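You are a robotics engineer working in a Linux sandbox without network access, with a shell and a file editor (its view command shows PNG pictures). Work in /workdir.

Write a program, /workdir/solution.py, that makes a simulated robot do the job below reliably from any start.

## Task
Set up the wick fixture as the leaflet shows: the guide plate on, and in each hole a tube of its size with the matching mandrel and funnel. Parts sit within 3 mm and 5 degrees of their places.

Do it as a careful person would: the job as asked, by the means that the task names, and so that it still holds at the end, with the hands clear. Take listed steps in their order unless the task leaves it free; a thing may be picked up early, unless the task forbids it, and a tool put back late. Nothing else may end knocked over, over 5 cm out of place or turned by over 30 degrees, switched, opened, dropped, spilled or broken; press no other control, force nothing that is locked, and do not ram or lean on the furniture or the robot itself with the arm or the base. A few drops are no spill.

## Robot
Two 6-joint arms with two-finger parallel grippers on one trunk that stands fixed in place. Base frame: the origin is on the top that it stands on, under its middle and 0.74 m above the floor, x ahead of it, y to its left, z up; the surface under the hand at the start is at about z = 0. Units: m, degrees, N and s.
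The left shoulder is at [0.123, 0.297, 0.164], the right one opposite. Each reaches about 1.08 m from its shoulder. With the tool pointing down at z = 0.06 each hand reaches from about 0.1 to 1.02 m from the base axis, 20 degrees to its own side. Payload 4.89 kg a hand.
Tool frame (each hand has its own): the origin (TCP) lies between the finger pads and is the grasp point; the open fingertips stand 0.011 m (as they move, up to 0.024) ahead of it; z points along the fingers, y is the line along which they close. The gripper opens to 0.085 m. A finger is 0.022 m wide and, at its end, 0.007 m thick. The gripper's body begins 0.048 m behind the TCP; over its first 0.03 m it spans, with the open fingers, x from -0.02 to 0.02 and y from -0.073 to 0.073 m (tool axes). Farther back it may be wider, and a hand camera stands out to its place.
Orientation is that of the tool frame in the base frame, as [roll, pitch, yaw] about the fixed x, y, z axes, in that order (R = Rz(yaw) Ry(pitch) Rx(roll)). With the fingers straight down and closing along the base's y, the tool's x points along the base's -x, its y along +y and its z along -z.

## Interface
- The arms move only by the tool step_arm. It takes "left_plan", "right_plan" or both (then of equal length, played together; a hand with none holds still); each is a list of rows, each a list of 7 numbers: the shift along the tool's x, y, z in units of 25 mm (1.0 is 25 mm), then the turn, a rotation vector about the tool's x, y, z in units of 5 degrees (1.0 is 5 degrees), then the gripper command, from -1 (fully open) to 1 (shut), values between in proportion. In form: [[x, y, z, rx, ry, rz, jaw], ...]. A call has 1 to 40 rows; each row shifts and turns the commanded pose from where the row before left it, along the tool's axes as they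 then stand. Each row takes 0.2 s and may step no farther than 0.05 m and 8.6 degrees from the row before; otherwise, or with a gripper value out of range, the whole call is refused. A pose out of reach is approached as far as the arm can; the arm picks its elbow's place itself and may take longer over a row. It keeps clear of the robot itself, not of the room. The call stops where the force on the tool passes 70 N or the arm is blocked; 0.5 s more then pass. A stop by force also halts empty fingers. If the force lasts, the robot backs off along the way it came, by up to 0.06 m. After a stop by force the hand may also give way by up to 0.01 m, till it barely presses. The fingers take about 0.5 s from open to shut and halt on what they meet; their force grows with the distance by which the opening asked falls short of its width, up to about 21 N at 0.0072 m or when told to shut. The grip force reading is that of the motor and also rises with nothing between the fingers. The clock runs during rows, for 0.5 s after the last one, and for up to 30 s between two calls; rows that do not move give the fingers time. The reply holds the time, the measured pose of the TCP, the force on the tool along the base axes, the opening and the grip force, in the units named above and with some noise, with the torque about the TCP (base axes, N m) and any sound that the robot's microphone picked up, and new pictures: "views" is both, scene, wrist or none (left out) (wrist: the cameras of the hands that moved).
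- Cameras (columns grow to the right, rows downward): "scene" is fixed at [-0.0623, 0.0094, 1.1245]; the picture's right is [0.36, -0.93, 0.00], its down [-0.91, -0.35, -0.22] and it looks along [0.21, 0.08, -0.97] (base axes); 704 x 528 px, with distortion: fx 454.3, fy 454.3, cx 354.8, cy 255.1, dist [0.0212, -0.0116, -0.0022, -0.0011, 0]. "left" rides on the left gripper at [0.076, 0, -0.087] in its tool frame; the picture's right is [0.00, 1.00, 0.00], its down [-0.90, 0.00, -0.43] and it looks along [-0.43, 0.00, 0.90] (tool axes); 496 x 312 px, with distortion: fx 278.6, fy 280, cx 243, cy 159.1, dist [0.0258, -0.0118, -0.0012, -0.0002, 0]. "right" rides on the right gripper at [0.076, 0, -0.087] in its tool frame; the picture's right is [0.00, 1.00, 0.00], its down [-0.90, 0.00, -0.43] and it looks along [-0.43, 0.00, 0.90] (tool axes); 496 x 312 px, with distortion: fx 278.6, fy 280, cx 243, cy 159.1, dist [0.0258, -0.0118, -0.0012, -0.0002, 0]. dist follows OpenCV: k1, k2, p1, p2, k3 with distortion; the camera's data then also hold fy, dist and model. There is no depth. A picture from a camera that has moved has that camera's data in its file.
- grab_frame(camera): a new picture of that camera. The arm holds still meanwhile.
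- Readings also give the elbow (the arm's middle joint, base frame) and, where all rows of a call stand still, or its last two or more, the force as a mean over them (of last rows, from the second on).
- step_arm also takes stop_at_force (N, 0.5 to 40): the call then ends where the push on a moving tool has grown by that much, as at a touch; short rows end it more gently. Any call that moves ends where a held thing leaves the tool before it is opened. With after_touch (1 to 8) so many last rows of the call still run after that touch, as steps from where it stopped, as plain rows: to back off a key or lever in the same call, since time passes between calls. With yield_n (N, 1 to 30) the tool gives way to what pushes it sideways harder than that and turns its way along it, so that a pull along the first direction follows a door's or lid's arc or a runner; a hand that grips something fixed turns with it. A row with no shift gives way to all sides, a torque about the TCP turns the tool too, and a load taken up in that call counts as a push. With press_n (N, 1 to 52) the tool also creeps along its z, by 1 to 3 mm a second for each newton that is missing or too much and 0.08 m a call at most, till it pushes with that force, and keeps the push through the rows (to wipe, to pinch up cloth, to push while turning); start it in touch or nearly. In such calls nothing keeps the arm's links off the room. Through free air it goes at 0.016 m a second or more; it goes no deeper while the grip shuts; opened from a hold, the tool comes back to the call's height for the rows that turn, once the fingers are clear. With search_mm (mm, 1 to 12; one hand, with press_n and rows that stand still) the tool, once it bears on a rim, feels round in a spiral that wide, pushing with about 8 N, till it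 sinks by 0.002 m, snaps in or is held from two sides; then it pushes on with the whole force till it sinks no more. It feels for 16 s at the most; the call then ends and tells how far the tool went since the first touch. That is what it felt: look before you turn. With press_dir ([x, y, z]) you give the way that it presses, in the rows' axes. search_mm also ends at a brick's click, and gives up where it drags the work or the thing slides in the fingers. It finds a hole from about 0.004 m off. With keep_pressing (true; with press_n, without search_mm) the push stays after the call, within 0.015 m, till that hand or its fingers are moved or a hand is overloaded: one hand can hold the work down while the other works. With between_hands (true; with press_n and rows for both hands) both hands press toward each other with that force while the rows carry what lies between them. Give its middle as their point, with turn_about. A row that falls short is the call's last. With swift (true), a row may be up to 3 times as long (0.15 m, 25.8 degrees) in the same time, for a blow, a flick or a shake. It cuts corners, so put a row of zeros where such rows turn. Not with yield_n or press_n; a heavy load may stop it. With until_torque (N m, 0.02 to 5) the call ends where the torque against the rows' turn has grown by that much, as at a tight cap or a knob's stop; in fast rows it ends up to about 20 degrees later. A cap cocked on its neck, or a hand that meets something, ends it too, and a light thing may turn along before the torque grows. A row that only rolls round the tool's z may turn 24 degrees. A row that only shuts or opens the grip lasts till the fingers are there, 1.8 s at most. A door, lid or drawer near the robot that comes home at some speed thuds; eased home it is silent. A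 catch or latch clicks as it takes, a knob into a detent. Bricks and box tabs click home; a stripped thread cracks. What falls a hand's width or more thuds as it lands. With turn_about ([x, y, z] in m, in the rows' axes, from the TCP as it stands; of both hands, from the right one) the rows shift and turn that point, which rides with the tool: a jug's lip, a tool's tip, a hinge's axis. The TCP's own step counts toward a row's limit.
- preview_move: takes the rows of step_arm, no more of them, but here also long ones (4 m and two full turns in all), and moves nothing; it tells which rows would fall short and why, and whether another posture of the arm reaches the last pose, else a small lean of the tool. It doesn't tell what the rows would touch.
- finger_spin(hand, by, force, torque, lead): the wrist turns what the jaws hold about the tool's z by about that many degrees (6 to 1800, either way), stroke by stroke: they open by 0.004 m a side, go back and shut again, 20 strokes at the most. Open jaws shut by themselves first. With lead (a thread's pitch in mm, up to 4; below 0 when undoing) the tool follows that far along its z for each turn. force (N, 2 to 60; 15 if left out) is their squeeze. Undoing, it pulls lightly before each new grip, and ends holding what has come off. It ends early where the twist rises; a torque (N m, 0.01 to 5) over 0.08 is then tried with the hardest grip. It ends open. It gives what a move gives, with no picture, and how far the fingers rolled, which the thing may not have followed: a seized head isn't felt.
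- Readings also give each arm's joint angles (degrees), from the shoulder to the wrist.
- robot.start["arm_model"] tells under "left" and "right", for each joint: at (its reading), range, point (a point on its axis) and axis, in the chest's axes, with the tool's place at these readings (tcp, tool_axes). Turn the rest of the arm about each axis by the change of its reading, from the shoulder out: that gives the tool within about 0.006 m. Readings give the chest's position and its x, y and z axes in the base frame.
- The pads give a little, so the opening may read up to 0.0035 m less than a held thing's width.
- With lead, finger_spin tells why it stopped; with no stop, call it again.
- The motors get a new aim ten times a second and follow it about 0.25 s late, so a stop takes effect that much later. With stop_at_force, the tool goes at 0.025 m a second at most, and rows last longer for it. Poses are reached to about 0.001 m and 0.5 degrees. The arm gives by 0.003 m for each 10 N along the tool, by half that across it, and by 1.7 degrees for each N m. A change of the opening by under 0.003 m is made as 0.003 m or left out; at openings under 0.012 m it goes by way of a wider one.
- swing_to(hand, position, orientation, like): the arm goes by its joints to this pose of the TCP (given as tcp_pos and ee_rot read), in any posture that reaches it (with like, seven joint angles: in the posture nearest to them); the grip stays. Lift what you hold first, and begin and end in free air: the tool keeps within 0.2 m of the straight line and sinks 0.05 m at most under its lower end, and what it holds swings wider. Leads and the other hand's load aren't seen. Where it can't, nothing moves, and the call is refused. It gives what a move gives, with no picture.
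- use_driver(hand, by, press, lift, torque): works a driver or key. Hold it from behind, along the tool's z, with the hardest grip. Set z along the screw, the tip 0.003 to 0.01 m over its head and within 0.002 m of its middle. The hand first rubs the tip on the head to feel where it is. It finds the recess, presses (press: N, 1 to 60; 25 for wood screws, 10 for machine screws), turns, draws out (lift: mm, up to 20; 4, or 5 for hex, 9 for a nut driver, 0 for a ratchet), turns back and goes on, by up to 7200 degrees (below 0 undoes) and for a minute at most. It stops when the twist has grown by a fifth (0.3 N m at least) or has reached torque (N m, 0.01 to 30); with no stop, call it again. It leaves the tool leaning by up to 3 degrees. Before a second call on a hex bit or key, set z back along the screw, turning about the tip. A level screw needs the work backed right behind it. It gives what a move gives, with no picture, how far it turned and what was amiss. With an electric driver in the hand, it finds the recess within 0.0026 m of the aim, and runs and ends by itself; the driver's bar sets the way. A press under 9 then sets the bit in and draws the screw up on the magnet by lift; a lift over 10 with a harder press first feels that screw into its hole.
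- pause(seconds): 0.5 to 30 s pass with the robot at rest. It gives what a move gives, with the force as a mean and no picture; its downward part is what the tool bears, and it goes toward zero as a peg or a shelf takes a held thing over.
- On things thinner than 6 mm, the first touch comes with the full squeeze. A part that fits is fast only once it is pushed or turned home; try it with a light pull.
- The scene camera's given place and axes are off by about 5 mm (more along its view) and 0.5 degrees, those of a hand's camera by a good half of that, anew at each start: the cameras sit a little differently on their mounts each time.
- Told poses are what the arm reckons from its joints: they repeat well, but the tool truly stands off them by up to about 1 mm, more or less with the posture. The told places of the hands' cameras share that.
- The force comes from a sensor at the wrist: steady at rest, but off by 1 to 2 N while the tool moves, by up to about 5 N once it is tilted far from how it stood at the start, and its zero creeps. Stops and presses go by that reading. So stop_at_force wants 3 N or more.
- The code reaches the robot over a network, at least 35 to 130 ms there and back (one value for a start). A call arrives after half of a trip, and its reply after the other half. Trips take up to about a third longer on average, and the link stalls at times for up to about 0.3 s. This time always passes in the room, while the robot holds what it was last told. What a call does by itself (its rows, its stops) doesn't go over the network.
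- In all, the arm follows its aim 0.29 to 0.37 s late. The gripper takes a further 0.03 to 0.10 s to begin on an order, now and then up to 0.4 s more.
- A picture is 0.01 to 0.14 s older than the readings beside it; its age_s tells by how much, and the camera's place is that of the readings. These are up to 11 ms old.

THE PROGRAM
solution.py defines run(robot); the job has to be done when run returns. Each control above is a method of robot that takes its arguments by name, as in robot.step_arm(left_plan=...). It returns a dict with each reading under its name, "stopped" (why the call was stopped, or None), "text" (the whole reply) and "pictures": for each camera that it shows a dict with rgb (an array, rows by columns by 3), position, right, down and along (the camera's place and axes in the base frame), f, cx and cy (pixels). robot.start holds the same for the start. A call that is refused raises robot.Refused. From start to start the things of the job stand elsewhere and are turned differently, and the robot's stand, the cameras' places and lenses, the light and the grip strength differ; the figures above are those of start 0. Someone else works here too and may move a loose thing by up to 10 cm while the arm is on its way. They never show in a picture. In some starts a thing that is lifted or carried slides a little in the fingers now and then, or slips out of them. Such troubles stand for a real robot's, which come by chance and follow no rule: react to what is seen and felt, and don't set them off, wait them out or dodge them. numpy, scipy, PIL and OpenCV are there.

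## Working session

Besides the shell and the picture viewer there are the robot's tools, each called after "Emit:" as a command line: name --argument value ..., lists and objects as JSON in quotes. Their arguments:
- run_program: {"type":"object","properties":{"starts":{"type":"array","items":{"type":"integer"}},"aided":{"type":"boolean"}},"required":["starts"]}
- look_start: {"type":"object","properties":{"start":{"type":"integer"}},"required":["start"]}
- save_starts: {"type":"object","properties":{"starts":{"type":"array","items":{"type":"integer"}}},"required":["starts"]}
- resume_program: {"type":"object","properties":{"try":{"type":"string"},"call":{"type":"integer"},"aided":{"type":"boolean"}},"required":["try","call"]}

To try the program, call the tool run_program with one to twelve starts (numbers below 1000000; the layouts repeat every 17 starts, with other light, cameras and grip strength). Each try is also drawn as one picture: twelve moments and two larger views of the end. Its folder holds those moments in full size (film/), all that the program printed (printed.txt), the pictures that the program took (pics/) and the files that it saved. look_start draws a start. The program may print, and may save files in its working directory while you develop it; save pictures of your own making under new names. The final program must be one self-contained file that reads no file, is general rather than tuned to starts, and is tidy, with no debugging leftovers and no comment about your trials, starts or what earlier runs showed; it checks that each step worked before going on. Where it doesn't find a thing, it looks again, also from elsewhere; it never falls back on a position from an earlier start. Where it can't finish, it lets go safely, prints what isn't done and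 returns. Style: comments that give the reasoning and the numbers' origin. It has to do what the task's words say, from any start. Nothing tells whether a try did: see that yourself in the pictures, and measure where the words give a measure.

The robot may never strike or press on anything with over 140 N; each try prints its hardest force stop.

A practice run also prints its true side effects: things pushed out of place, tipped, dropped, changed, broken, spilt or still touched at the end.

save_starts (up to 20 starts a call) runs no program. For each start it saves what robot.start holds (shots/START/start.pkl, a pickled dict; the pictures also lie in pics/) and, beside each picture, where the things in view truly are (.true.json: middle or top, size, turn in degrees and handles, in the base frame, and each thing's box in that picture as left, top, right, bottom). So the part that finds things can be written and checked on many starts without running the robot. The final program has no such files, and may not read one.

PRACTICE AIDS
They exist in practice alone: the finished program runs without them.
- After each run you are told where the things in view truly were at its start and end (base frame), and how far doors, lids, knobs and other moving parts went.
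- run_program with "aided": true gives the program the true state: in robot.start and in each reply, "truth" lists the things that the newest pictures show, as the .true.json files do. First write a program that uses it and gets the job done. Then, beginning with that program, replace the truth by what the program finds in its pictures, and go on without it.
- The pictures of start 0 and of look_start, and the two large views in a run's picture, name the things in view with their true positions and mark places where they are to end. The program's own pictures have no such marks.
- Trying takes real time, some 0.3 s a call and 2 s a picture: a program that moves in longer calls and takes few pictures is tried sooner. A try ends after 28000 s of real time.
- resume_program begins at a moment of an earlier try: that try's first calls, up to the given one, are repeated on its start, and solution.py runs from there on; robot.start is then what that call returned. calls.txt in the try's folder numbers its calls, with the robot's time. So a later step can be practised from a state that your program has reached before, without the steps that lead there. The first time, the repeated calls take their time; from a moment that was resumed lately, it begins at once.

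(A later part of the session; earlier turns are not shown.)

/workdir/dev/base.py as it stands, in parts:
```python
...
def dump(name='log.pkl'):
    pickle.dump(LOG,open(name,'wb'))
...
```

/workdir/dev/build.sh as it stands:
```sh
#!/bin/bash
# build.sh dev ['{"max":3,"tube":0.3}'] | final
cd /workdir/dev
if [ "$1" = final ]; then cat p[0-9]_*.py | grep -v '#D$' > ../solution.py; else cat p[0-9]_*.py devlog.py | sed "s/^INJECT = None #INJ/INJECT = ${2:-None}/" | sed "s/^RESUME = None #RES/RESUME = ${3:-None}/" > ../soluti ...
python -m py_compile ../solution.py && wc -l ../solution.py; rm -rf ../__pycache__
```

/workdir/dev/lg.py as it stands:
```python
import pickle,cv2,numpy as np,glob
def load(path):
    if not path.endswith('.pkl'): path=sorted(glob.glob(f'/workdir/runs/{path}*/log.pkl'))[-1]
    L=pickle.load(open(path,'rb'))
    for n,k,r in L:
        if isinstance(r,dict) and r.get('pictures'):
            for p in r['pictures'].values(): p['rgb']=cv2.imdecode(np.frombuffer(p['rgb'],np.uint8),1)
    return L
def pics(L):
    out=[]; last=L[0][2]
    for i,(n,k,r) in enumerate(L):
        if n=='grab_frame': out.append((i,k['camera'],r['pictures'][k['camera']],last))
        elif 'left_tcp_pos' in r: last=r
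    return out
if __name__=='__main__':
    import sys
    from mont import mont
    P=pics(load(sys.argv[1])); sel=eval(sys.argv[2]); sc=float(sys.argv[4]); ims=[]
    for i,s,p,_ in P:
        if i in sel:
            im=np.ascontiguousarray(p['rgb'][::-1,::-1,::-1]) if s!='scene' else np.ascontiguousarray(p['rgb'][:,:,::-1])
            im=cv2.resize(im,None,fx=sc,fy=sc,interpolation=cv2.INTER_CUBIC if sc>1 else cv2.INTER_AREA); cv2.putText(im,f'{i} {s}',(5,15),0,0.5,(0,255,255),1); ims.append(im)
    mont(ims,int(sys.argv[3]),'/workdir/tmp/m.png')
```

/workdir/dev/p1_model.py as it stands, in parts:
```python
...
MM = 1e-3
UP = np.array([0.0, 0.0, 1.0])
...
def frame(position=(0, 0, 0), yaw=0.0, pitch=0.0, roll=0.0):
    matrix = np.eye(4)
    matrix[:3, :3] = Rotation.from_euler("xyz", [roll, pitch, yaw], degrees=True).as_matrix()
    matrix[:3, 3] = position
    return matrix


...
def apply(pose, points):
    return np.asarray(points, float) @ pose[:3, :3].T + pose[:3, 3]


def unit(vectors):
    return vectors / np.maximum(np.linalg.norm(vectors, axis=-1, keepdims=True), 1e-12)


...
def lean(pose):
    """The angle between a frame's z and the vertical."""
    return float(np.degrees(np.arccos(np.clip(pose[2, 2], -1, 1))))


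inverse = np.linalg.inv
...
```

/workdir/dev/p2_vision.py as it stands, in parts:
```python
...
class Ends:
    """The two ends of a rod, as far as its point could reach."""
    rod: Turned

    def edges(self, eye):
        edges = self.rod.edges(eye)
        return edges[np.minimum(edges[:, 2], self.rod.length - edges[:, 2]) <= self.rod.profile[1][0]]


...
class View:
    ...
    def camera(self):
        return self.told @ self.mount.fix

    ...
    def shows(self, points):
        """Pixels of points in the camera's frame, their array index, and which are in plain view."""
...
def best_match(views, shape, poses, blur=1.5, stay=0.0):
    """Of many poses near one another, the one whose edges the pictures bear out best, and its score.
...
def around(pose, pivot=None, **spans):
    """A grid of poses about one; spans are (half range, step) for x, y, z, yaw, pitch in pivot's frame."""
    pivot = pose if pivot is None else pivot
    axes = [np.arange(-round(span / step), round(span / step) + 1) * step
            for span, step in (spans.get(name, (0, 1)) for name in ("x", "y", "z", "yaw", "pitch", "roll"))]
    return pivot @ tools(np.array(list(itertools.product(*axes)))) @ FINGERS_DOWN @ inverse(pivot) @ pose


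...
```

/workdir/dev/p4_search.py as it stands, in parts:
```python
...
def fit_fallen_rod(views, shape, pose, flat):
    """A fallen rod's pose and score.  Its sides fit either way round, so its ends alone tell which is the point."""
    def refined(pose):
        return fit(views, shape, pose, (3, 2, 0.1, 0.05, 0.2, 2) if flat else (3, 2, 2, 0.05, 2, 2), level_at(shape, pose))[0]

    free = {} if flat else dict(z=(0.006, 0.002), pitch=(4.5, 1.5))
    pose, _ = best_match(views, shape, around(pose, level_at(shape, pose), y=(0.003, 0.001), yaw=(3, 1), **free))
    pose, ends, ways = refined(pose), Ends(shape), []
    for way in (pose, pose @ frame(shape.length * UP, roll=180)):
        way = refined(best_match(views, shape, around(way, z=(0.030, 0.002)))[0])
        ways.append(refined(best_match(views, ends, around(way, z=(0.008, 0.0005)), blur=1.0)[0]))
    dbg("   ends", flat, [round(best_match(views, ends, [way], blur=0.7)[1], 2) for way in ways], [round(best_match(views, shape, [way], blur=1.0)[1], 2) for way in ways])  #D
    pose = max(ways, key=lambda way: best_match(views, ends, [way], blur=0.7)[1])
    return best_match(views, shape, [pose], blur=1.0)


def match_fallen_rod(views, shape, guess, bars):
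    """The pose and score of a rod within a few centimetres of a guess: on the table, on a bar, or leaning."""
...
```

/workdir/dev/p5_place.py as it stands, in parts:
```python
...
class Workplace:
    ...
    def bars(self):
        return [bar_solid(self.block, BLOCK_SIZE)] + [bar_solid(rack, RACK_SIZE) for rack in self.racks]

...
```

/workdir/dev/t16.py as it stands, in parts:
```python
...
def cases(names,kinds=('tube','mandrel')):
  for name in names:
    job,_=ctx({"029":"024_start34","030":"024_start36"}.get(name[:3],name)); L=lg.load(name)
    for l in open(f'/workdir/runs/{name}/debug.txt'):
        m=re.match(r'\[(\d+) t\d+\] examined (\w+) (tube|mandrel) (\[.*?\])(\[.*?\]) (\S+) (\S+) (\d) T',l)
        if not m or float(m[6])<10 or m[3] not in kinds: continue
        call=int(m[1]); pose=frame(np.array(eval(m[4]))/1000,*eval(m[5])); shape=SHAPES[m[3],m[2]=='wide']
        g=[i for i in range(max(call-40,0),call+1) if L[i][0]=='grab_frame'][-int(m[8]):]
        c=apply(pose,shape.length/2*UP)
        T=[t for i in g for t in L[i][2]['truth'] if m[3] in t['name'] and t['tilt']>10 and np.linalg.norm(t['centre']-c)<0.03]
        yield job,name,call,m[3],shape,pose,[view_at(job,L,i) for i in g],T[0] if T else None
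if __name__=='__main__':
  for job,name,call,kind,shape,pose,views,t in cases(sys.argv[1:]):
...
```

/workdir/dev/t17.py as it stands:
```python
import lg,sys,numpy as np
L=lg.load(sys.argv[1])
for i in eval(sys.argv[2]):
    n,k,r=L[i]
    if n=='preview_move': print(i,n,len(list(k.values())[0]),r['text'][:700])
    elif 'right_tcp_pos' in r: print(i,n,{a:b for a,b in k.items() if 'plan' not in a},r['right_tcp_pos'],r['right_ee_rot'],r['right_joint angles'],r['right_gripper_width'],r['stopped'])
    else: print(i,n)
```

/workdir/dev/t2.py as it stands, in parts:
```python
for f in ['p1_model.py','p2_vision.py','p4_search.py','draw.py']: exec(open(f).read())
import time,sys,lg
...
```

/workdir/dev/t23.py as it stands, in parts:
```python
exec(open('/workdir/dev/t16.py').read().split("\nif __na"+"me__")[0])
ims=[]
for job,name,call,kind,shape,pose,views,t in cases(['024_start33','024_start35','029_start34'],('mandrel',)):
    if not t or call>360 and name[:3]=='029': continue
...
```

```bash
cd /workdir/dev; cat > t24.py <<'E'
exec(open('/workdir/dev/t16.py').read().split("\nif __na"+"me__")[0])
import pickle,os
def data():
    c='/workdir/tmp/ends.pkl'
    if os.path.exists(c): return pickle.load(open(c,'rb'))
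    D=[]; QUIET[0]=True
    for job,name,call,kind,shape,pose,views,t in cases(['024_start33','024_start34','024_start35','024_start36','029_start34','032_start34']):
        if not t: continue
        views=views[:3]
        w,s=match_fallen_rod(views,shape,pose,job.bars())
        if name[:3] in('029','032') and w[1,2]<0: w=w@frame(shape.length*UP,roll=180)   # the point is toward -y there
        for v in views: v._fields={}; del v.hand
        D.append((name,call,kind,shape,w,views))
    pickle.dump(D,open(c,'wb')); return D
@dataclass
class End:
    rod: Turned
    at: float
    def edges(self,eye):
        e=self.rod.edges(eye); return e[np.abs(e[:,2]-self.at)<=self.rod.profile[1][0]]
def strip(v,shape,w,end):
    # rows across, columns from inside to outside
    r=shape.radius; ax=w[:3,2]*(1 if end else -1); p=apply(w,end*shape.length*UP)
    across=unit(np.cross(ax,p-v.camera[:3,3]))
    X,Y=np.meshgrid(np.arange(-22,8.1,.5)*MM,np.linspace(-r,r,9))
    px,_,sh=v.shows(apply(inverse(v.camera),p+X[...,None]*ax+Y[...,None]*across))
    return cv2.remap(np.log(v.image+12),px.astype(np.float32),None,cv2.INTER_CUBIC),sh.mean()
def m1(views,shape,w):
    return [best_match(views,Ends(shape),around(p,z=(0.003,0.0005)),blur=0.7)[1] for p in (w,w@frame(shape.length*UP,roll=180))]
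def m2(views,shape,w):
    return [np.mean([best_match(views,End(shape,at),around(p,z=(0.003,0.0005)),blur=0.7)[1] for at in (0,shape.length)]) for p in (w,w@frame(shape.length*UP,roll=180))]
def m3(views,shape,w):
    return [np.mean([best_match([v],End(shape,at),around(p,z=(0.003,0.0005)),blur=0.7)[1] for at in (0,shape.length) for v in views]) for p in (w,w@frame(shape.length*UP,roll=180))]
def m4(views,shape,w):
    # sharpness of the step along the axis, over the whole width
    out=[]
    for end in (1,0):
        s=[]
        for v in views:
            I,sh=strip(v,shape,w,end)
            if sh<0.8: continue
            g=np.linalg.norm(I[1:-1,3:]-I[1:-1,:-3],axis=-1).mean(0)[26:]
            s.append(g.max()/(g.sum()*.5+.2)*3)
        out.append(np.mean(s) if s else 0)
    return out
if __name__=='__main__':
  for name,call,kind,shape,w,views in data():
    print(name[:3],name[-2:],call,kind[:3],' '.join(f'{np.subtract(*m(views,shape,w)):5.2f}' for m in (m1,m2,m3,m4)))
E
sed -i 's/"030":"024_start36"/"030":"024_start36","032":"024_start34"/' t16.py; python t24.py
```

```text
024 33 239 tub  0.25  0.21  0.20  0.24
024 33 413 man  0.23  0.17  0.15  0.02
024 33 447 man  0.18  0.23  0.25  0.48
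024 34 254 tub  0.32  0.30  0.31  0.38
024 34 275 tub  0.34  0.34  0.33  0.33
024 34 296 tub  0.31  0.30  0.30  0.33
024 34 318 tub  0.31  0.33  0.32  0.48
024 34 352 tub  0.32  0.35  0.33  0.28
024 34 469 tub  0.11  0.07  0.07  0.33
024 34 500 tub  0.14  0.14  0.12  0.06
024 34 534 tub  0.15  0.12  0.15  0.30
024 35 439 man  0.22  0.28  0.26  0.64
024 35 462 man  0.26  0.31  0.26  0.54
024 35 489 man  0.18  0.23  0.20  0.41
024 35 516 man  0.22  0.24  0.24  0.56
024 35 543 man  0.19  0.22  0.21  0.70
024 35 569 man  0.21  0.26  0.25  0.63
024 35 597 man  0.15  0.22  0.22  0.81
024 36 180 tub  0.19  0.15  0.15  0.06
024 36 214 tub  0.13  0.16  0.17  0.23
024 36 369 tub  0.15  0.09  0.09 -0.25
024 36 404 tub  0.20  0.18  0.22  0.59
029 34 71 man  0.00  0.06  0.04  0.34
029 34 91 man -0.02  0.00  0.02  0.40
029 34 110 man  0.02 -0.00  0.03  0.37
029 34 130 man -0.02 -0.05 -0.03  0.33
029 34 149 man -0.01  0.04  0.05  0.22
029 34 240 man  0.07  0.12  0.14 -0.18
029 34 351 man -0.02  0.03  0.04  0.27
029 34 428 man -0.04  0.02  0.05 -0.17
029 34 526 man  0.06  0.10  0.13  0.27
029 34 548 man -0.05 -0.02 -0.00  0.22
029 34 638 man -0.00  0.06  0.09 -0.05
029 34 729 man -0.09 -0.01  0.01  0.01
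029 34 751 man -0.04  0.04  0.05  0.26
029 34 828 man  0.09  0.12  0.14  0.12
029 34 927 man -0.03  0.04  0.06 -0.02
029 34 949 man -0.06  0.01  0.03  0.27
029 34 958 man  0.01  0.09  0.09  0.16
029 34 1148 man  0.02  0.08  0.11  0.03
032 34 71 man  0.05  0.10  0.09  0.37
032 34 92 man  0.02  0.06  0.06  0.34
032 34 114 man  0.00  0.06  0.04  0.38
032 34 135 man -0.05  0.01  0.01  0.33
032 34 193 man  0.09  0.17  0.15  0.48
```

```bash
cd /workdir/dev; python - <<'E'
def sub(f,a,b,n=1):
    s=open(f).read(); assert s.count(a)>=1,(f,a); open(f,'w').write(s.replace(a,b) if n==0 else s.replace(a,b,n))
sub('p2_vision.py','''    """The two ends of a rod, as far as its point could reach."""
    rod: Turned

    def edges(self, eye):
        edges = self.rod.edges(eye)
        return edges[np.minimum(edges[:, 2], self.rod.length - edges[:, 2]) <= self.rod.profile[1][0]]
''','''    """The ends of a rod (0 is the pointed one, 1 the blunt one), as far as its point could reach."""
    rod: Turned
    which: tuple = (0, 1)

    def edges(self, eye):
        edges = self.rod.edges(eye)
        from_ends = np.abs(edges[:, 2:3] - np.multiply(self.which, self.rod.length))
        return edges[from_ends.min(axis=1) <= self.rod.profile[1][0]]
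''')
sub('p4_search.py','''    pose = max(ways, key=lambda way: best_match(views, ends, [way], blur=0.7)[1])
''','''    # For the choice, each end is found on its own in each picture: a pixel's error in length would blur it.
    pose = max(ways, key=lambda way: sum(best_match([view], Ends(shape, (end,)), around(way, z=(0.003, 0.0005)), blur=0.7)[1]
                                         for view in views for end in (0, 1)))
''')
E
cat > t25.py <<'E'
exec(open('/workdir/dev/t24.py').read().split("\nif __na"+"me__")[0])
QUIET[0]=True
for name,call,kind,shape,w,views in data()[int(sys.argv[1])::2]:
    p,s=fit_fallen_rod(views,shape,w,abs(lean(w)-90)<3); print(call,'ok' if p[:3,2]@w[:3,2]>0 else 'WRONG',end='; ',flush=True)
E
(python t25.py 0 > /workdir/tmp/a.txt & python t25.py 1 > /workdir/tmp/b.txt; wait); cat /workdir/tmp/a.txt /workdir/tmp/b.txt
```

```text
239 ok; 447 ok; 275 ok; 318 ok; 469 ok; 534 ok; 462 ok; 516 ok; 569 ok; 180 ok; 369 ok; 71 ok; 110 WRONG; 149 ok; 351 ok; 526 ok; 638 ok; 751 ok; 927 ok; 958 ok; 71 ok; 114 ok; 193 ok; 413 ok; 254 ok; 296 ok; 352 ok; 500 ok; 439 ok; 489 ok; 543 ok; 597 ok; 214 ok; 404 ok; 91 ok; 130 ok; 240 ok; 428 ok; 548 WRONG; 729 ok; 828 ok; 949 ok; 1148 ok; 92 ok; 135 ok; 
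```

```bash
cd /workdir/dev; ./build.sh dev
```

```text
2053 ../solution.py
```

Emit:
run_program --starts '[62,63,64,65,66,67,68,69,70]'

```text
start 62: the program ran to its end; ended at 611 s after 455 calls; force stops 0; side effects: none; picture: runs/033_start62/film.png
truly, at the start (base frame, m): guide plate middle [0.111, 0.217, 0.005], turned 155.0 degrees; wide copper tube middle [0.35, 0.372, 0.06], turned -90.0 degrees; thick mandrel middle [0.35, -0.143, 0.068], turned -90.0 degrees; wide funnel middle [0.059, -0.067, 0.016], turned -110.0 degrees; narrow copper tube middle [0.35, 0.417, 0.06], turned -90.0 degrees; thin mandrel middle [0.35, -0.234, 0.068], turned -90.0 degrees; narrow funnel middle [0.238, -0.296, 0.016], turned 120.0 degrees; narrow copper tube middle [0.35, 0.282, 0.06], turned -90.0 degrees; thin mandrel middle [0.351, -0.278, 0.068], turned -90.0 degrees; narrow funnel middle [0.316, -0.371, 0.016], turned 6.0 degrees; wide copper tube middle [0.35, 0.327, 0.06], turned -90.0 degrees; thick mandrel middle [0.35, -0.188, 0.068], turned -90.0 degrees; wide funnel middle [0.358, -0.062, 0.016], turned -165.0 degrees; wick leaflet middle [0.528, 0.071, 0.133], turned -92.0 degrees
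truly, at the end (base frame, m): guide plate middle [0.29, 0.07, 0.067], turned -90.0 degrees; wide copper tube middle [0.29, 0.138, 0.063], turned -135.0 degrees; thick mandrel middle [0.29, 0.138, 0.083], turned -90.0 degrees; wide funnel middle [0.29, 0.003, 0.124], turned -94.0 degrees; narrow copper tube middle [0.29, 0.092, 0.063], turned -135.0 degrees; thin mandrel middle [0.29, 0.092, 0.083], turned -76.0 degrees; narrow funnel middle [0.29, 0.092, 0.124], turned 60.0 degrees; narrow copper tube middle [0.29, 0.047, 0.063], turned -136.0 degrees; thin mandrel middle [0.29, 0.047, 0.083], turned -91.0 degrees; narrow funnel middle [0.29, 0.047, 0.124], turned -55.0 degrees; wide copper tube middle [0.29, 0.002, 0.063], turned -1.0 degrees; thick mandrel middle [0.289, 0.003, 0.083], turned -75.0 degrees; wide funnel middle [0.29, 0.138, 0.124], turned 151.0 degrees
The fixture is set up.
calls 456 pics 121 sim 610.8 cpu 42

start 63: the program ran to its end; ended at 699 s after 483 calls; force stops 0; side effects: none; picture: runs/033_start63/film.png
truly, at the start (base frame, m): guide plate middle [0.13, 0.183, 0.005], turned -124.0 degrees; wide copper tube middle [0.35, 0.222, 0.06], turned -90.0 degrees; thick mandrel middle [0.35, -0.293, 0.068], turned -90.0 degrees; wide funnel middle [0.167, -0.167, 0.016], turned 126.0 degrees; narrow copper tube middle [0.35, 0.267, 0.06], turned -90.0 degrees; thin mandrel middle [0.35, -0.384, 0.068], turned -90.0 degrees; narrow funnel middle [0.234, -0.12, 0.016], turned 82.0 degrees; narrow copper tube middle [0.35, 0.132, 0.06], turned -90.0 degrees; thin mandrel middle [0.351, -0.428, 0.068], turned -90.0 degrees; narrow funnel middle [0.371, -0.207, 0.016], turned 164.0 degrees; wide copper tube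 middle [0.35, 0.177, 0.06], turned -90.0 degrees; thick mandrel middle [0.35, -0.338, 0.068], turned -90.0 degrees; wide funnel middle [0.158, -0.038, 0.016], turned -138.0 degrees; wick leaflet middle [0.544, -0.08, 0.133], turned -90.0 degrees
truly, at the end (base frame, m): guide plate middle [0.29, -0.08, 0.067], turned -90.0 degrees; wide copper tube middle [0.29, -0.012, 0.063], turned -116.0 degrees; thick mandrel middle [0.29, -0.012, 0.083], turned -90.0 degrees; wide funnel middle [0.29, -0.147, 0.124], turned 172.0 degrees; narrow copper tube middle [0.29, -0.057, 0.063], turned -135.0 degrees; thin mandrel middle [0.29, -0.057, 0.083], turned -120.0 degrees; narrow funnel middle [0.29, -0.057, 0.124], turned 140.0 degrees; narrow copper tube middle [0.29, -0.103, 0.063], turned -120.0 degrees; thin mandrel middle [0.289, -0.103, 0.083], turned -60.0 degrees; narrow funnel middle [0.29, -0.103, 0.124], turned -118.0 degrees; wide copper tube middle [0.29, -0.147, 0.063], turned -74.0 degrees; thick mandrel middle [0.289, -0.147, 0.083], turned -119.0 degrees; wide funnel middle [0.29, -0.012, 0.124], turned -99.0 degrees
The fixture is set up.
calls 484 pics 121 sim 699.4 cpu 42

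start 64: the program ran to its end; ended at 764 s after 564 calls; force stops 0; side effects: none; picture: runs/033_start64/film.png
truly, at the start (base frame, m): guide plate middle [0.193, 0.368, 0.005], turned -72.0 degrees; wide copper tube middle [0.4, 0.373, 0.06], turned -90.0 degrees; thick mandrel middle [0.4, -0.142, 0.068], turned -90.0 degrees; wide funnel middle [0.291, -0.171, 0.016], turned 138.0 degrees; narrow copper tube middle [0.4, 0.417, 0.06], turned -90.0 degrees; thin mandrel middle [0.4, -0.234, 0.068], turned -90.0 degrees; narrow funnel middle [0.304, -0.282, 0.016], turned 140.0 degrees; narrow copper tube middle [0.4, 0.282, 0.06], turned -90.0 degrees; thin mandrel middle [0.401, -0.278, 0.068], turned -90.0 degrees; narrow funnel middle [0.228, -0.098, 0.016], turned 175.0 degrees; wide copper tube middle [0.4, 0.328, 0.06], turned -90.0 degrees; thick mandrel middle [0.4, -0.187, 0.068], turned -90.0 degrees; wide funnel middle [0.267, 0.056, 0.016], turned 45.0 degrees; wick leaflet middle [0.57, 0.052, 0.133], turned -84.0 degrees
truly, at the end (base frame, m): guide plate middle [0.34, 0.07, 0.067], turned -90.0 degrees; wide copper tube middle [0.34, 0.138, 0.063], turned -45.0 degrees; thick mandrel middle [0.341, 0.137, 0.083], turned -90.0 degrees; wide funnel middle [0.34, 0.003, 0.124], turned -175.0 degrees; narrow copper tube middle [0.34, 0.093, 0.063], turned -45.0 degrees; thin mandrel middle [0.34, 0.093, 0.083], turned -105.0 degrees; narrow funnel middle [0.34, 0.047, 0.124], turned -146.0 degrees; narrow copper tube middle [0.34, 0.047, 0.063], turned -135.0 degrees; thin mandrel middle [0.339, 0.048, 0.083], turned -105.0 degrees; narrow funnel middle [0.341, 0.093, 0.124], turned 118.0 degrees; wide copper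 tube middle [0.34, 0.002, 0.063], turned -89.0 degrees; thick mandrel middle [0.341, 0.003, 0.082], turned -104.0 degrees; wide funnel middle [0.34, 0.138, 0.124], turned 88.0 degrees
wide mandrel: the wide mandrel has slipped out
narrow funnel: the narrow funnel has moved
The fixture is set up.
calls 565 pics 143 sim 764.2 cpu 51

start 65: the program ran to its end; ended at 766 s after 547 calls; force stops 0; side effects: none; picture: runs/033_start65/film.png
truly, at the start (base frame, m): wide copper tube middle [0.35, 0.372, 0.06], turned -90.0 degrees; thick mandrel middle [0.35, -0.143, 0.068], turned -90.0 degrees; wide funnel middle [0.272, -0.162, 0.016], turned 19.0 degrees; narrow copper tube middle [0.35, 0.417, 0.06], turned -90.0 degrees; thin mandrel middle [0.35, -0.234, 0.068], turned -90.0 degrees; narrow funnel middle [0.128, -0.263, 0.016], turned 169.0 degrees; narrow copper tube middle [0.35, 0.282, 0.06], turned -90.0 degrees; thin mandrel middle [0.351, -0.278, 0.068], turned -90.0 degrees; narrow funnel middle [0.19, -0.231, 0.016], turned -153.0 degrees; wide copper tube middle [0.35, 0.327, 0.06], turned -90.0 degrees; thick mandrel middle [0.35, -0.188, 0.068], turned -90.0 degrees; wide funnel middle [0.137, 0.087, 0.016], turned 119.0 degrees; wick leaflet middle [0.54, 0.017, 0.133], turned -90.0 degrees; starter kit leaflet middle [0.851, -0.45, 0.133], turned 90.0 degrees
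truly, at the end (base frame, m): guide plate middle [0.29, 0.07, 0.067], turned 90.0 degrees; wide copper tube middle [0.291, 0.137, 0.063], turned -135.0 degrees; thick mandrel middle [0.29, 0.137, 0.083], turned -90.0 degrees; wide funnel middle [0.291, 0.138, 0.124], turned -11.0 degrees; narrow copper tube middle [0.291, 0.092, 0.063], turned -45.0 degrees; thin mandrel middle [0.291, 0.093, 0.083], turned -120.0 degrees; narrow funnel middle [0.29, 0.048, 0.124], turned -131.0 degrees; narrow copper tube middle [0.29, 0.048, 0.063], turned -134.0 degrees; thin mandrel middle [0.29, 0.048, 0.083], turned -91.0 degrees; narrow funnel middle [0.291, 0.092, 0.124], turned -84.0 degrees; wide copper tube middle [0.29, 0.002, 0.063], turned -90.0 degrees; thick mandrel middle [0.289, 0.003, 0.082], turned -119.0 degrees; wide funnel middle [0.29, 0.003, 0.124], turned 73.0 degrees
plate: the left arm finds no clear way
plate: the left arm finds no clear way
narrow mandrel: the narrow mandrel has slipped out
The fixture is set up.
calls 548 pics 136 sim 766.5 cpu 56

start 66: the program ran to its end; ended at 732 s after 526 calls; force stops 0; side effects: none; picture: runs/033_start66/film.png
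truly, at the start (base frame, m): wide copper tube middle [0.35, 0.273, 0.06], turned -90.0 degrees; thick mandrel middle [0.35, -0.242, 0.068], turned -90.0 degrees; wide funnel middle [0.405, -0.13, 0.016], turned 103.0 degrees; narrow copper tube middle [0.35, 0.317, 0.06], turned -90.0 degrees; thin mandrel middle [0.35, -0.334, 0.068], turned -90.0 degrees; narrow funnel middle [0.353, -0.453, 0.016], turned -115.0 degrees; narrow copper tube middle [0.35, 0.182, 0.06], turned -90.0 degrees; thin mandrel middle [0.351, -0.378, 0.068], turned -90.0 degrees; narrow funnel middle [0.279, -0.247, 0.016], turned 145.0 degrees; wide copper tube middle [0.35, 0.228, 0.06], turned -90.0 degrees; thick mandrel middle [0.35, -0.287, 0.068], turned -90.0 degrees; wide funnel middle [0.153, -0.105, 0.016], turned 61.0 degrees; wick leaflet middle [0.541, -0.039, 0.133], turned -89.0 degrees
truly, at the end (base frame, m): guide plate middle [0.29, -0.03, 0.067], turned 90.0 degrees; wide copper tube middle [0.291, 0.038, 0.063], turned -135.0 degrees; thick mandrel middle [0.291, 0.038, 0.082], turned -90.0 degrees; wide funnel middle [0.291, 0.038, 0.124], turned 133.0 degrees; narrow copper tube middle [0.291, -0.007, 0.063], turned -135.0 degrees; thin mandrel middle [0.291, -0.008, 0.083], turned -75.0 degrees; narrow funnel middle [0.29, -0.052, 0.124], turned -174.0 degrees; narrow copper tube middle [0.29, -0.052, 0.063], turned -135.0 degrees; thin mandrel middle [0.29, -0.053, 0.083], turned -105.0 degrees; narrow funnel middle [0.291, -0.008, 0.124], turned -156.0 degrees; wide copper tube middle [0.29, -0.097, 0.063], turned -91.0 degrees; thick mandrel middle [0.291, -0.097, 0.083], turned -75.0 degrees; wide funnel middle [0.29, -0.097, 0.124], turned 16.0 degrees
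plate: the plate has moved
The fixture is set up.
calls 527 pics 137 sim 732.1 cpu 47

start 67: the program ran to its end; ended at 612 s after 457 calls; force stops 0; side effects: none; picture: runs/033_start67/film.png
truly, at the start (base frame, m): guide plate middle [0.072, 0.177, 0.005], turned 168.0 degrees; wide copper tube middle [0.35, 0.323, 0.06], turned -90.0 degrees; thick mandrel middle [0.35, -0.192, 0.068], turned -90.0 degrees; wide funnel middle [0.363, -0.054, 0.016], turned -49.0 degrees; narrow copper tube middle [0.35, 0.367, 0.06], turned -90.0 degrees; thin mandrel middle [0.35, -0.284, 0.068], turned -90.0 degrees; narrow funnel middle [0.191, 0.065, 0.016], turned -173.0 degrees; narrow copper tube middle [0.35, 0.232, 0.06], turned -90.0 degrees; thin mandrel middle [0.351, -0.328, 0.068], turned -90.0 degrees; narrow funnel middle [0.281, -0.317, 0.016], turned -80.0 degrees; wide copper tube middle [0.35, 0.278, 0.06], turned -90.0 degrees; thick mandrel middle [0.35, -0.237, 0.068], turned -90.0 degrees; wick leaflet middle [0.52, 0.084, 0.133], turned -94.0 degrees; starter kit leaflet middle [0.851, -0.5, 0.133], turned 90.0 degrees
truly, at the end (base frame, m): guide plate middle [0.29, 0.02, 0.067], turned -90.0 degrees; wide copper tube middle [0.29, 0.087, 0.063], turned -135.0 degrees; thick mandrel middle [0.29, 0.087, 0.083], turned -90.0 degrees; wide funnel middle [0.29, 0.087, 0.124], turned -123.0 degrees; narrow copper tube middle [0.29, 0.042, 0.063], turned -135.0 degrees; thin mandrel middle [0.29, 0.042, 0.083], turned -120.0 degrees; narrow funnel middle [0.29, 0.042, 0.124], turned 125.0 degrees; narrow copper tube middle [0.29, -0.002, 0.063], turned -135.0 degrees; thin mandrel middle [0.29, -0.002, 0.083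], turned -120.0 degrees; narrow funnel middle [0.29, -0.003, 0.124], turned -20.0 degrees; wide copper tube middle [0.29, -0.048, 0.063], turned -90.0 degrees; thick mandrel middle [0.29, -0.047, 0.082], turned -120.0 degrees; wide funnel middle [0.29, -0.047, 0.124], turned 130.0 degrees
The fixture is set up.
calls 458 pics 121 sim 611.8 cpu 42

start 68: the program ran to its end; ended at 682 s after 492 calls; force stops 0; side effects: none; picture: runs/033_start68/film.png
truly, at the start (base frame, m): guide plate middle [0.229, 0.441, 0.005], turned 104.0 degrees; wide copper tube middle [0.4, 0.472, 0.06], turned -90.0 degrees; thick mandrel middle [0.4, -0.043, 0.068], turned -90.0 degrees; wide funnel middle [0.26, 0.162, 0.016], turned 50.0 degrees; narrow copper tube middle [0.4, 0.517, 0.06], turned -90.0 degrees; thin mandrel middle [0.4, -0.134, 0.068], turned -90.0 degrees; narrow funnel middle [0.247, 0.22, 0.016], turned 139.0 degrees; narrow copper tube middle [0.4, 0.382, 0.06], turned -90.0 degrees; thin mandrel middle [0.401, -0.179, 0.068], turned -90.0 degrees; narrow funnel middle [0.091, -0.213, 0.016], turned 26.0 degrees; wide copper tube middle [0.4, 0.427, 0.06], turned -90.0 degrees; thick mandrel middle [0.4, -0.088, 0.068], turned -90.0 degrees; wide funnel middle [0.326, -0.076, 0.016], turned 112.0 degrees; wick leaflet middle [0.567, 0.169, 0.133], turned -83.0 degrees
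truly, at the end (base frame, m): guide plate middle [0.34, 0.17, 0.067], turned 90.0 degrees; wide copper tube middle [0.34, 0.237, 0.063], turned -45.0 degrees; thick mandrel middle [0.34, 0.237, 0.082], turned -90.0 degrees; wide funnel middle [0.34, 0.103, 0.124], turned 36.0 degrees; narrow copper tube middle [0.34, 0.193, 0.063], turned -134.0 degrees; thin mandrel middle [0.34, 0.192, 0.083], turned -119.0 degrees; narrow funnel middle [0.34, 0.193, 0.124], turned -160.0 degrees; narrow copper tube middle [0.34, 0.147, 0.063], turned -135.0 degrees; thin mandrel middle [0.339, 0.148, 0.083], turned -120.0 degrees; narrow funnel middle [0.34, 0.148, 0.124], turned 132.0 degrees; wide copper tube middle [0.34, 0.103, 0.063], turned 0.0 degrees; thick mandrel middle [0.34, 0.103, 0.083], turned -120.0 degrees; wide funnel middle [0.34, 0.238, 0.124], turned 66.0 degrees; wick leaflet middle [0.567, 0.169, 0.133], turned -83.0 degrees
narrow mandrel: the narrow mandrel does not look home
The fixture is set up.
calls 493 pics 123 sim 681.6 cpu 49

start 69: the program ran to its end; ended at 637 s after 481 calls; force stops 0; side effects: none; picture: runs/033_start69/film.png
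truly, at the start (base frame, m): guide plate middle [0.173, 0.247, 0.005], turned 133.0 degrees; wide copper tube middle [0.4, 0.272, 0.06], turned -90.0 degrees; thick mandrel middle [0.4, -0.243, 0.068], turned -90.0 degrees; wide funnel middle [0.256, 0.042, 0.016], turned 47.0 degrees; narrow copper tube middle [0.4, 0.317, 0.06], turned -90.0 degrees; thin mandrel middle [0.4, -0.334, 0.068], turned -90.0 degrees; narrow funnel middle [0.204, -0.263, 0.016], turned -136.0 degrees; narrow copper tube middle [0.4, 0.182, 0.06], turned -90.0 degrees; thin mandrel middle [0.401, -0.379, 0.068], turned -90.0 degrees; narrow funnel middle [0.321, -0.408, 0.016], turned 20.0 degrees; wide copper tube middle [0.4, 0.227, 0.06], turned -90.0 degrees; thick mandrel middle [0.4, -0.288, 0.068], turned -90.0 degrees; wide funnel middle [0.579, -0.28, 0.016], turned -96.0 degrees; wick leaflet middle [0.573, 0.029, 0.133], turned -86.0 degrees
truly, at the end (base frame, m): guide plate middle [0.34, -0.03, 0.067], turned -90.0 degrees; wide copper tube middle [0.34, 0.038, 0.063], turned -45.0 degrees; thick mandrel middle [0.34, 0.037, 0.083], turned -90.0 degrees; wide funnel middle [0.339, 0.038, 0.124], turned 1.0 degrees; narrow copper tube middle [0.34, -0.008, 0.063], turned -45.0 degrees; thin mandrel middle [0.34, -0.008, 0.083], turned -91.0 degrees; narrow funnel middle [0.34, -0.007, 0.124], turned -85.0 degrees; narrow copper tube middle [0.34, -0.053, 0.063], turned -135.0 degrees; thin mandrel middle [0.341, -0.053, 0.083], turned -90.0 degrees; narrow funnel middle [0.34, -0.053, 0.124], turned 80.0 degrees; wide copper tube middle [0.34, -0.098, 0.063], turned -75.0 degrees; thick mandrel middle [0.34, -0.097, 0.082], turned -90.0 degrees; wide funnel middle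 [0.34, -0.097, 0.124], turned -52.0 degrees
The fixture is set up.
calls 482 pics 121 sim 636.9 cpu 44

start 70: the program ran to its end; ended at 632 s after 459 calls; force stops 0; side effects: none; picture: runs/033_start70/film.png
truly, at the start (base frame, m): guide plate middle [0.084, 0.185, 0.005], turned 77.0 degrees; wide copper tube middle [0.3, 0.322, 0.06], turned -90.0 degrees; thick mandrel middle [0.3, -0.193, 0.068], turned -90.0 degrees; narrow copper tube middle [0.3, 0.367, 0.06], turned -90.0 degrees; thin mandrel middle [0.3, -0.284, 0.068], turned -90.0 degrees; narrow funnel middle [0.07, -0.048, 0.016], turned 49.0 degrees; narrow copper tube middle [0.3, 0.232, 0.06], turned -90.0 degrees; thin mandrel middle [0.301, -0.328, 0.068], turned -90.0 degrees; narrow funnel middle [0.441, -0.255, 0.016], turned 2.0 degrees; wide copper tube middle [0.3, 0.277, 0.06], turned -90.0 degrees; thick mandrel middle [0.3, -0.238, 0.068], turned -90.0 degrees; wide funnel middle [0.362, 0.09, 0.016], turned -138.0 degrees; wick leaflet middle [0.494, 0.02, 0.133], turned -90.0 degrees; starter kit leaflet middle [0.801, -0.5, 0.133], turned 90.0 degrees
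truly, at the end (base frame, m): guide plate middle [0.24, 0.02, 0.067], turned -90.0 degrees; wide copper tube middle [0.24, 0.088, 0.063], turned -45.0 degrees; thick mandrel middle [0.24, 0.088, 0.082], turned -90.0 degrees; wide funnel middle [0.24, -0.048, 0.124], turned -20.0 degrees; narrow copper tube middle [0.24, 0.043, 0.063], turned -45.0 degrees; thin mandrel middle [0.24, 0.042, 0.083], turned -60.0 degrees; narrow funnel middle [0.24, -0.002, 0.124], turned -132.0 degrees; narrow copper tube middle [0.24, -0.002, 0.063], turned -135.0 degrees; thin mandrel middle [0.24, -0.001, 0.083], turned -120.0 degrees; narrow funnel middle [0.24, 0.043, 0.124], turned 29.0 degrees; wide copper tube middle [0.24, -0.047, 0.063], turned -90.0 degrees; thick mandrel middle [0.239, -0.048, 0.083], turned -60.0 degrees; wide funnel middle [0.24, 0.088, 0.124], turned 172.0 degrees
The fixture is set up.
calls 460 pics 121 sim 632.4 cpu 41
```

```bash
cd /workdir/dev; sed -n '1,40p' ../runs/033_start65/debug.txt | cut -c1-200 | tail -29; grep -B8 -A4 "look home" ../runs/033_start68/debug.txt | cut -c1-200
```

```text
[72 t76]   located plate [196.8,421.4,10.0][57.8,0.0,-0.0] 0.6951 
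[72 t76] plan plate left 12.33 [0.202,0.4296,0.0246] [57.7849,55.0,0.0] None
[73 t76]    no way left 0 False
[74 t76]    no way left 0.25 False
[75 t76]    no way left 0.5 False
[76 t76]    no way left 1 False
[76 t76] SETBACK plate the left arm finds no clear way 
[87 t90] examined plate [196.9,422.0,10.1][57.8,-0.0,-0.0] 0.006396 0.6174 3 
[87 t90] plan plate left 17.84 [0.2021,0.4302,0.0247] [57.7796,55.0,0.0] None
[91 t96]   located plate [196.9,421.5,10.1][57.7,-0.0,-0.0] 0.817 
[91 t96] plan plate left 18.09 [0.2021,0.4297,0.0248] [57.7376,55.0,-0.0] None
[92 t96]    no way left 0 False
[93 t96]    no way left 0.25 False
[94 t96]    no way left 0.5 False
[95 t96]    no way left 1 False
[95 t96] SETBACK plate the left arm finds no clear way 
[106 t111] examined plate [197.0,421.9,10.2][57.8,-0.0,-0.0] 0.01446 0.6199 3 
[106 t111] plan plate left 19.06 [0.2121,0.4459,0.0267] [57.7706,45.0,0.0] None
[110 t116]   located plate [197.0,421.9,10.2][57.7,-0.0,-0.0] 0.8881 
[110 t116] plan plate left 18.86 [0.2122,0.4459,0.0267] [57.7243,45.0,0.0] None
[113 t118]   located plate [197.5,421.7,10.2][57.7,-0.0,-0.0] 0.9091 
[113 t118]   located plate [197.4,421.8,10.3][57.8,-0.0,-0.0] 0.8798 
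[116 t123] gripped 0.0359 [1.0,-3.3,2.3] [-0.2947,-0.1294,0.0967]
[117 t123]   closed 
[121 t134]   in hand [0.0,-0.8,0.0][-0.0,-6.0,0.1] 0.4702 0.7512 opening 0.0359 1 
[121 t134]   error [-5.7,1.2,-40.8][-0.3,6.2,0.2]
[124 t136]   in hand [-0.9,-0.3,1.1][-0.0,0.1,0.0] 0.7814 0.7814 opening 0.0359 1 
[124 t136]   error [1.0,0.4,-42.8][0.0,-0.3,0.0]
[126 t140]   feel 0 -0.2534 [0.3215,-0.104] [0.5,-0.4,1.9] 0.0359
[243 t327]   located mandrel [400.9,-177.8,5.0][90.2,-0.0,-0.0] 0.7621 
[246 t331] gripped 0.0067 [0.7,-0.2,0.9] [0.1544,-0.2807,-0.107]
[247 t331]   closed 
[258 t346]   in hand [-2.7,-0.7,0.6][0.0,2.1,0.3] 0.4892 0.4892 opening 0.0067 3 
[258 t346]   seat [339.6,146.7,20.7][90.2,-0.0,-0.0] 0.9065 [-1.2873,-0.5537]
[258 t346]   error [2.4,-3.0,-115.8][0.0,-1.2,-1.6]
[260 t354]   feel 0 -1.154 [-0.6002,0.7288] [1.3,0.5,2.6] 0.0067
[264 t357] check narrow mandrel [1.0,-0.9,-3.9][-0.0,0.0,-0.2] 0.2035 
[264 t357] SETBACK narrow mandrel the narrow mandrel does not look home 
[277 t379] check narrow mandrel [0.2,1.9,0.2][-0.0,0.2,-0.0] 0.4007 
[277 t379] examined narrow mandrel [337.7,147.6,20.8][90.0,0.1,-0.0] 0.1543 0.4007 3 
[277 t379] plan mandrel right 5.189 [0.4,-0.1335,0.132] [30.0,-0.0,0.0] None
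[284 t388]   located mandrel [400.6,-132.8,5.0][90.2,-0.0,-0.0] 0.7299 
```

```bash
cd /workdir/dev; for s in 64 65 66; do grep -B3 -A5 -E "SETBACK.*(slipped|moved)" ../runs/033_start$s/debug.txt | cut -c1-170; done; python t17.py 033_start65 "range(60,100)" | grep "fall short" | cut -c1-260 | head
```

```text
[311 t431]   located mandrel [400.6,-188.1,5.0][89.9,0.0,-0.0] 0.8188 
[314 t435] gripped 0.0087 [-0.8,-0.1,0.7] [0.3749,-0.1954,-0.3415]
[315 t435]   closed 
[316 t437] SETBACK wide mandrel the wide mandrel has slipped out 
[327 t455] examined wide mandrel [400.6,-188.1,5.0][89.9,0.0,-0.0] 0.005728 0.8147 3 
[327 t455] plan wide mandrel right 5.284 [0.4006,-0.1881,0.132] [15.0,0.0,0.0] None
[331 t458]   located wide mandrel [400.5,-188.0,5.0][89.9,-0.0,-0.0] 0.7692 
[331 t458] plan wide mandrel right 5.284 [0.4005,-0.188,0.132] [15.0,0.0,0.0] None
[334 t460]   located wide mandrel [400.7,-188.3,5.0][89.9,-0.0,-0.0] 0.8252 
--
[450 t619]   located narrow funnel [304.3,-282.4,-0.0][-0.0,-0.0,-0.0] 0.6047 
[450 t619] plan narrow funnel right 5.546 [0.3043,-0.2824,0.0405] [0.0,-0.0,0.0] None
[453 t621]   located narrow funnel [314.1,-272.9,-0.0][-0.0,-0.0,-0.0] 0.146 
[453 t621] SETBACK narrow funnel the narrow funnel has moved 
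[464 t637] examined narrow funnel [321.1,-280.2,10.0][56.7,80.0,0.0] 80 0.1203 3 
[502 t676] examined narrow funnel [338.8,-241.0,0.0][0.0,-0.0,0.0] 0.003644 0.759 3 
[502 t676] plan narrow funnel right 5.695 [0.3388,-0.241,0.0405] [-15.0,0.0,0.0] None
[506 t680]   located narrow funnel [338.6,-241.1,0.0][0.0,-0.0,-0.0] 0.6 
[506 t680] plan narrow funnel right 5.695 [0.3386,-0.2411,0.0405] [-15.0,0.0,0.0] None
[285 t390]   located mandrel [349.2,-278.0,5.0][90.0,-0.0,-0.0] 0.7721 
[288 t395] gripped 0.0067 [0.0,1.2,0.5] [0.0253,0.0583,-0.2176]
[289 t395]   closed 
[290 t397] SETBACK narrow mandrel the narrow mandrel has slipped out 
[301 t414] examined narrow mandrel [349.2,-278.0,5.0][90.0,-0.0,-0.0] 0.004284 0.5886 3 
[301 t414] plan narrow mandrel right 5.614 [0.3458,-0.278,0.134] [0.0,-15.0,0.0] None
[305 t418]   located narrow mandrel [349.1,-278.2,5.0][90.0,-0.0,0.0] 0.9635 
[305 t418] plan narrow mandrel right 5.614 [0.3457,-0.2782,0.134] [0.0,-15.0,0.0] None
[308 t420]   located narrow mandrel [349.3,-278.4,5.0][90.0,-0.0,0.0] 0.9124 
[72 t76]   located plate [154.7,123.8,10.0][127.0,0.0,-0.0] 0.9691 
[72 t76] plan plate left 3.229 [0.1547,0.1238,0.0254] [-53.0407,-0.0,0.0] None
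[75 t78]   located plate [155.4,124.5,10.0][127.1,0.0,-0.0] 0.2333 
[75 t78] SETBACK plate the plate has moved 
[86 t98] examined plate [154.8,124.9,10.1][127.0,0.0,-0.0] 0.01628 0.1751 3 
[123 t140] examined plate [151.3,189.5,10.2][127.2,-0.0,0.0] 0.003236 0.8758 3 
[123 t140] plan plate left 4.727 [0.1532,0.1871,0.0276] [-52.8467,15.0,0.0] None
[127 t146]   located plate [151.4,189.3,10.2][127.1,0.0,0.0] 1 
[127 t146] plan plate left 4.727 [0.1533,0.1869,0.0277] [-52.9033,15.0,0.0] None
73 preview_move 3 left hand would fall short: row 2 (row 2: the arm would meet the robot's body; short by 0.004 m and 0.0 degrees; no clear posture reaches the last pose from here; it does with the tool turned by [5.0, 7.0, -12.0] degrees about the base axes)
74 preview_move 3 left hand would fall short: row 2 (row 2: the arm would meet the robot's body; short by 0.004 m and 0.0 degrees; no clear posture reaches the last pose from here; it does with the tool turned by [5.0, 7.0, -12.0] degrees about the base axes)
75 preview_move 3 left hand would fall short: row 2 (row 2: the arm would meet the robot's body; short by 0.004 m and 0.0 degrees; no clear posture reaches the last pose from here; it does with the tool turned by [5.0, 7.0, -12.0] degrees about the base axes)
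76 preview_move 3 left hand would fall short: row 2 (row 2: the arm would meet the robot's body; short by 0.004 m and 0.0 degrees; no clear posture reaches the last pose from here; it does with the tool turned by [5.0, 7.0, -12.0] degrees about the base axes)
92 preview_move 3 left hand would fall short: row 2 (row 2: the arm would meet the robot's body; short by 0.004 m and 0.0 degrees; no clear posture reaches the last pose from here; it does with the tool turned by [5.0, 7.0, -12.0] degrees about the base axes)
93 preview_move 3 left hand would fall short: row 2 (row 2: the arm would meet the robot's body; short by 0.004 m and 0.0 degrees; no clear posture reaches the last pose from here; it does with the tool turned by [5.0, 7.0, -12.0] degrees about the base axes)
94 preview_move 3 left hand would fall short: row 2 (row 2: the arm would meet the robot's body; short by 0.004 m and 0.0 degrees; no clear posture reaches the last pose from here; it does with the tool turned by [5.0, 7.0, -12.0] degrees about the base axes)
95 preview_move 3 left hand would fall short: row 2 (row 2: the arm would meet the robot's body; short by 0.004 m and 0.0 degrees; no clear posture reaches the last pose from here; it does with the tool turned by [5.0, 7.0, -12.0] degrees about the base axes)
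```

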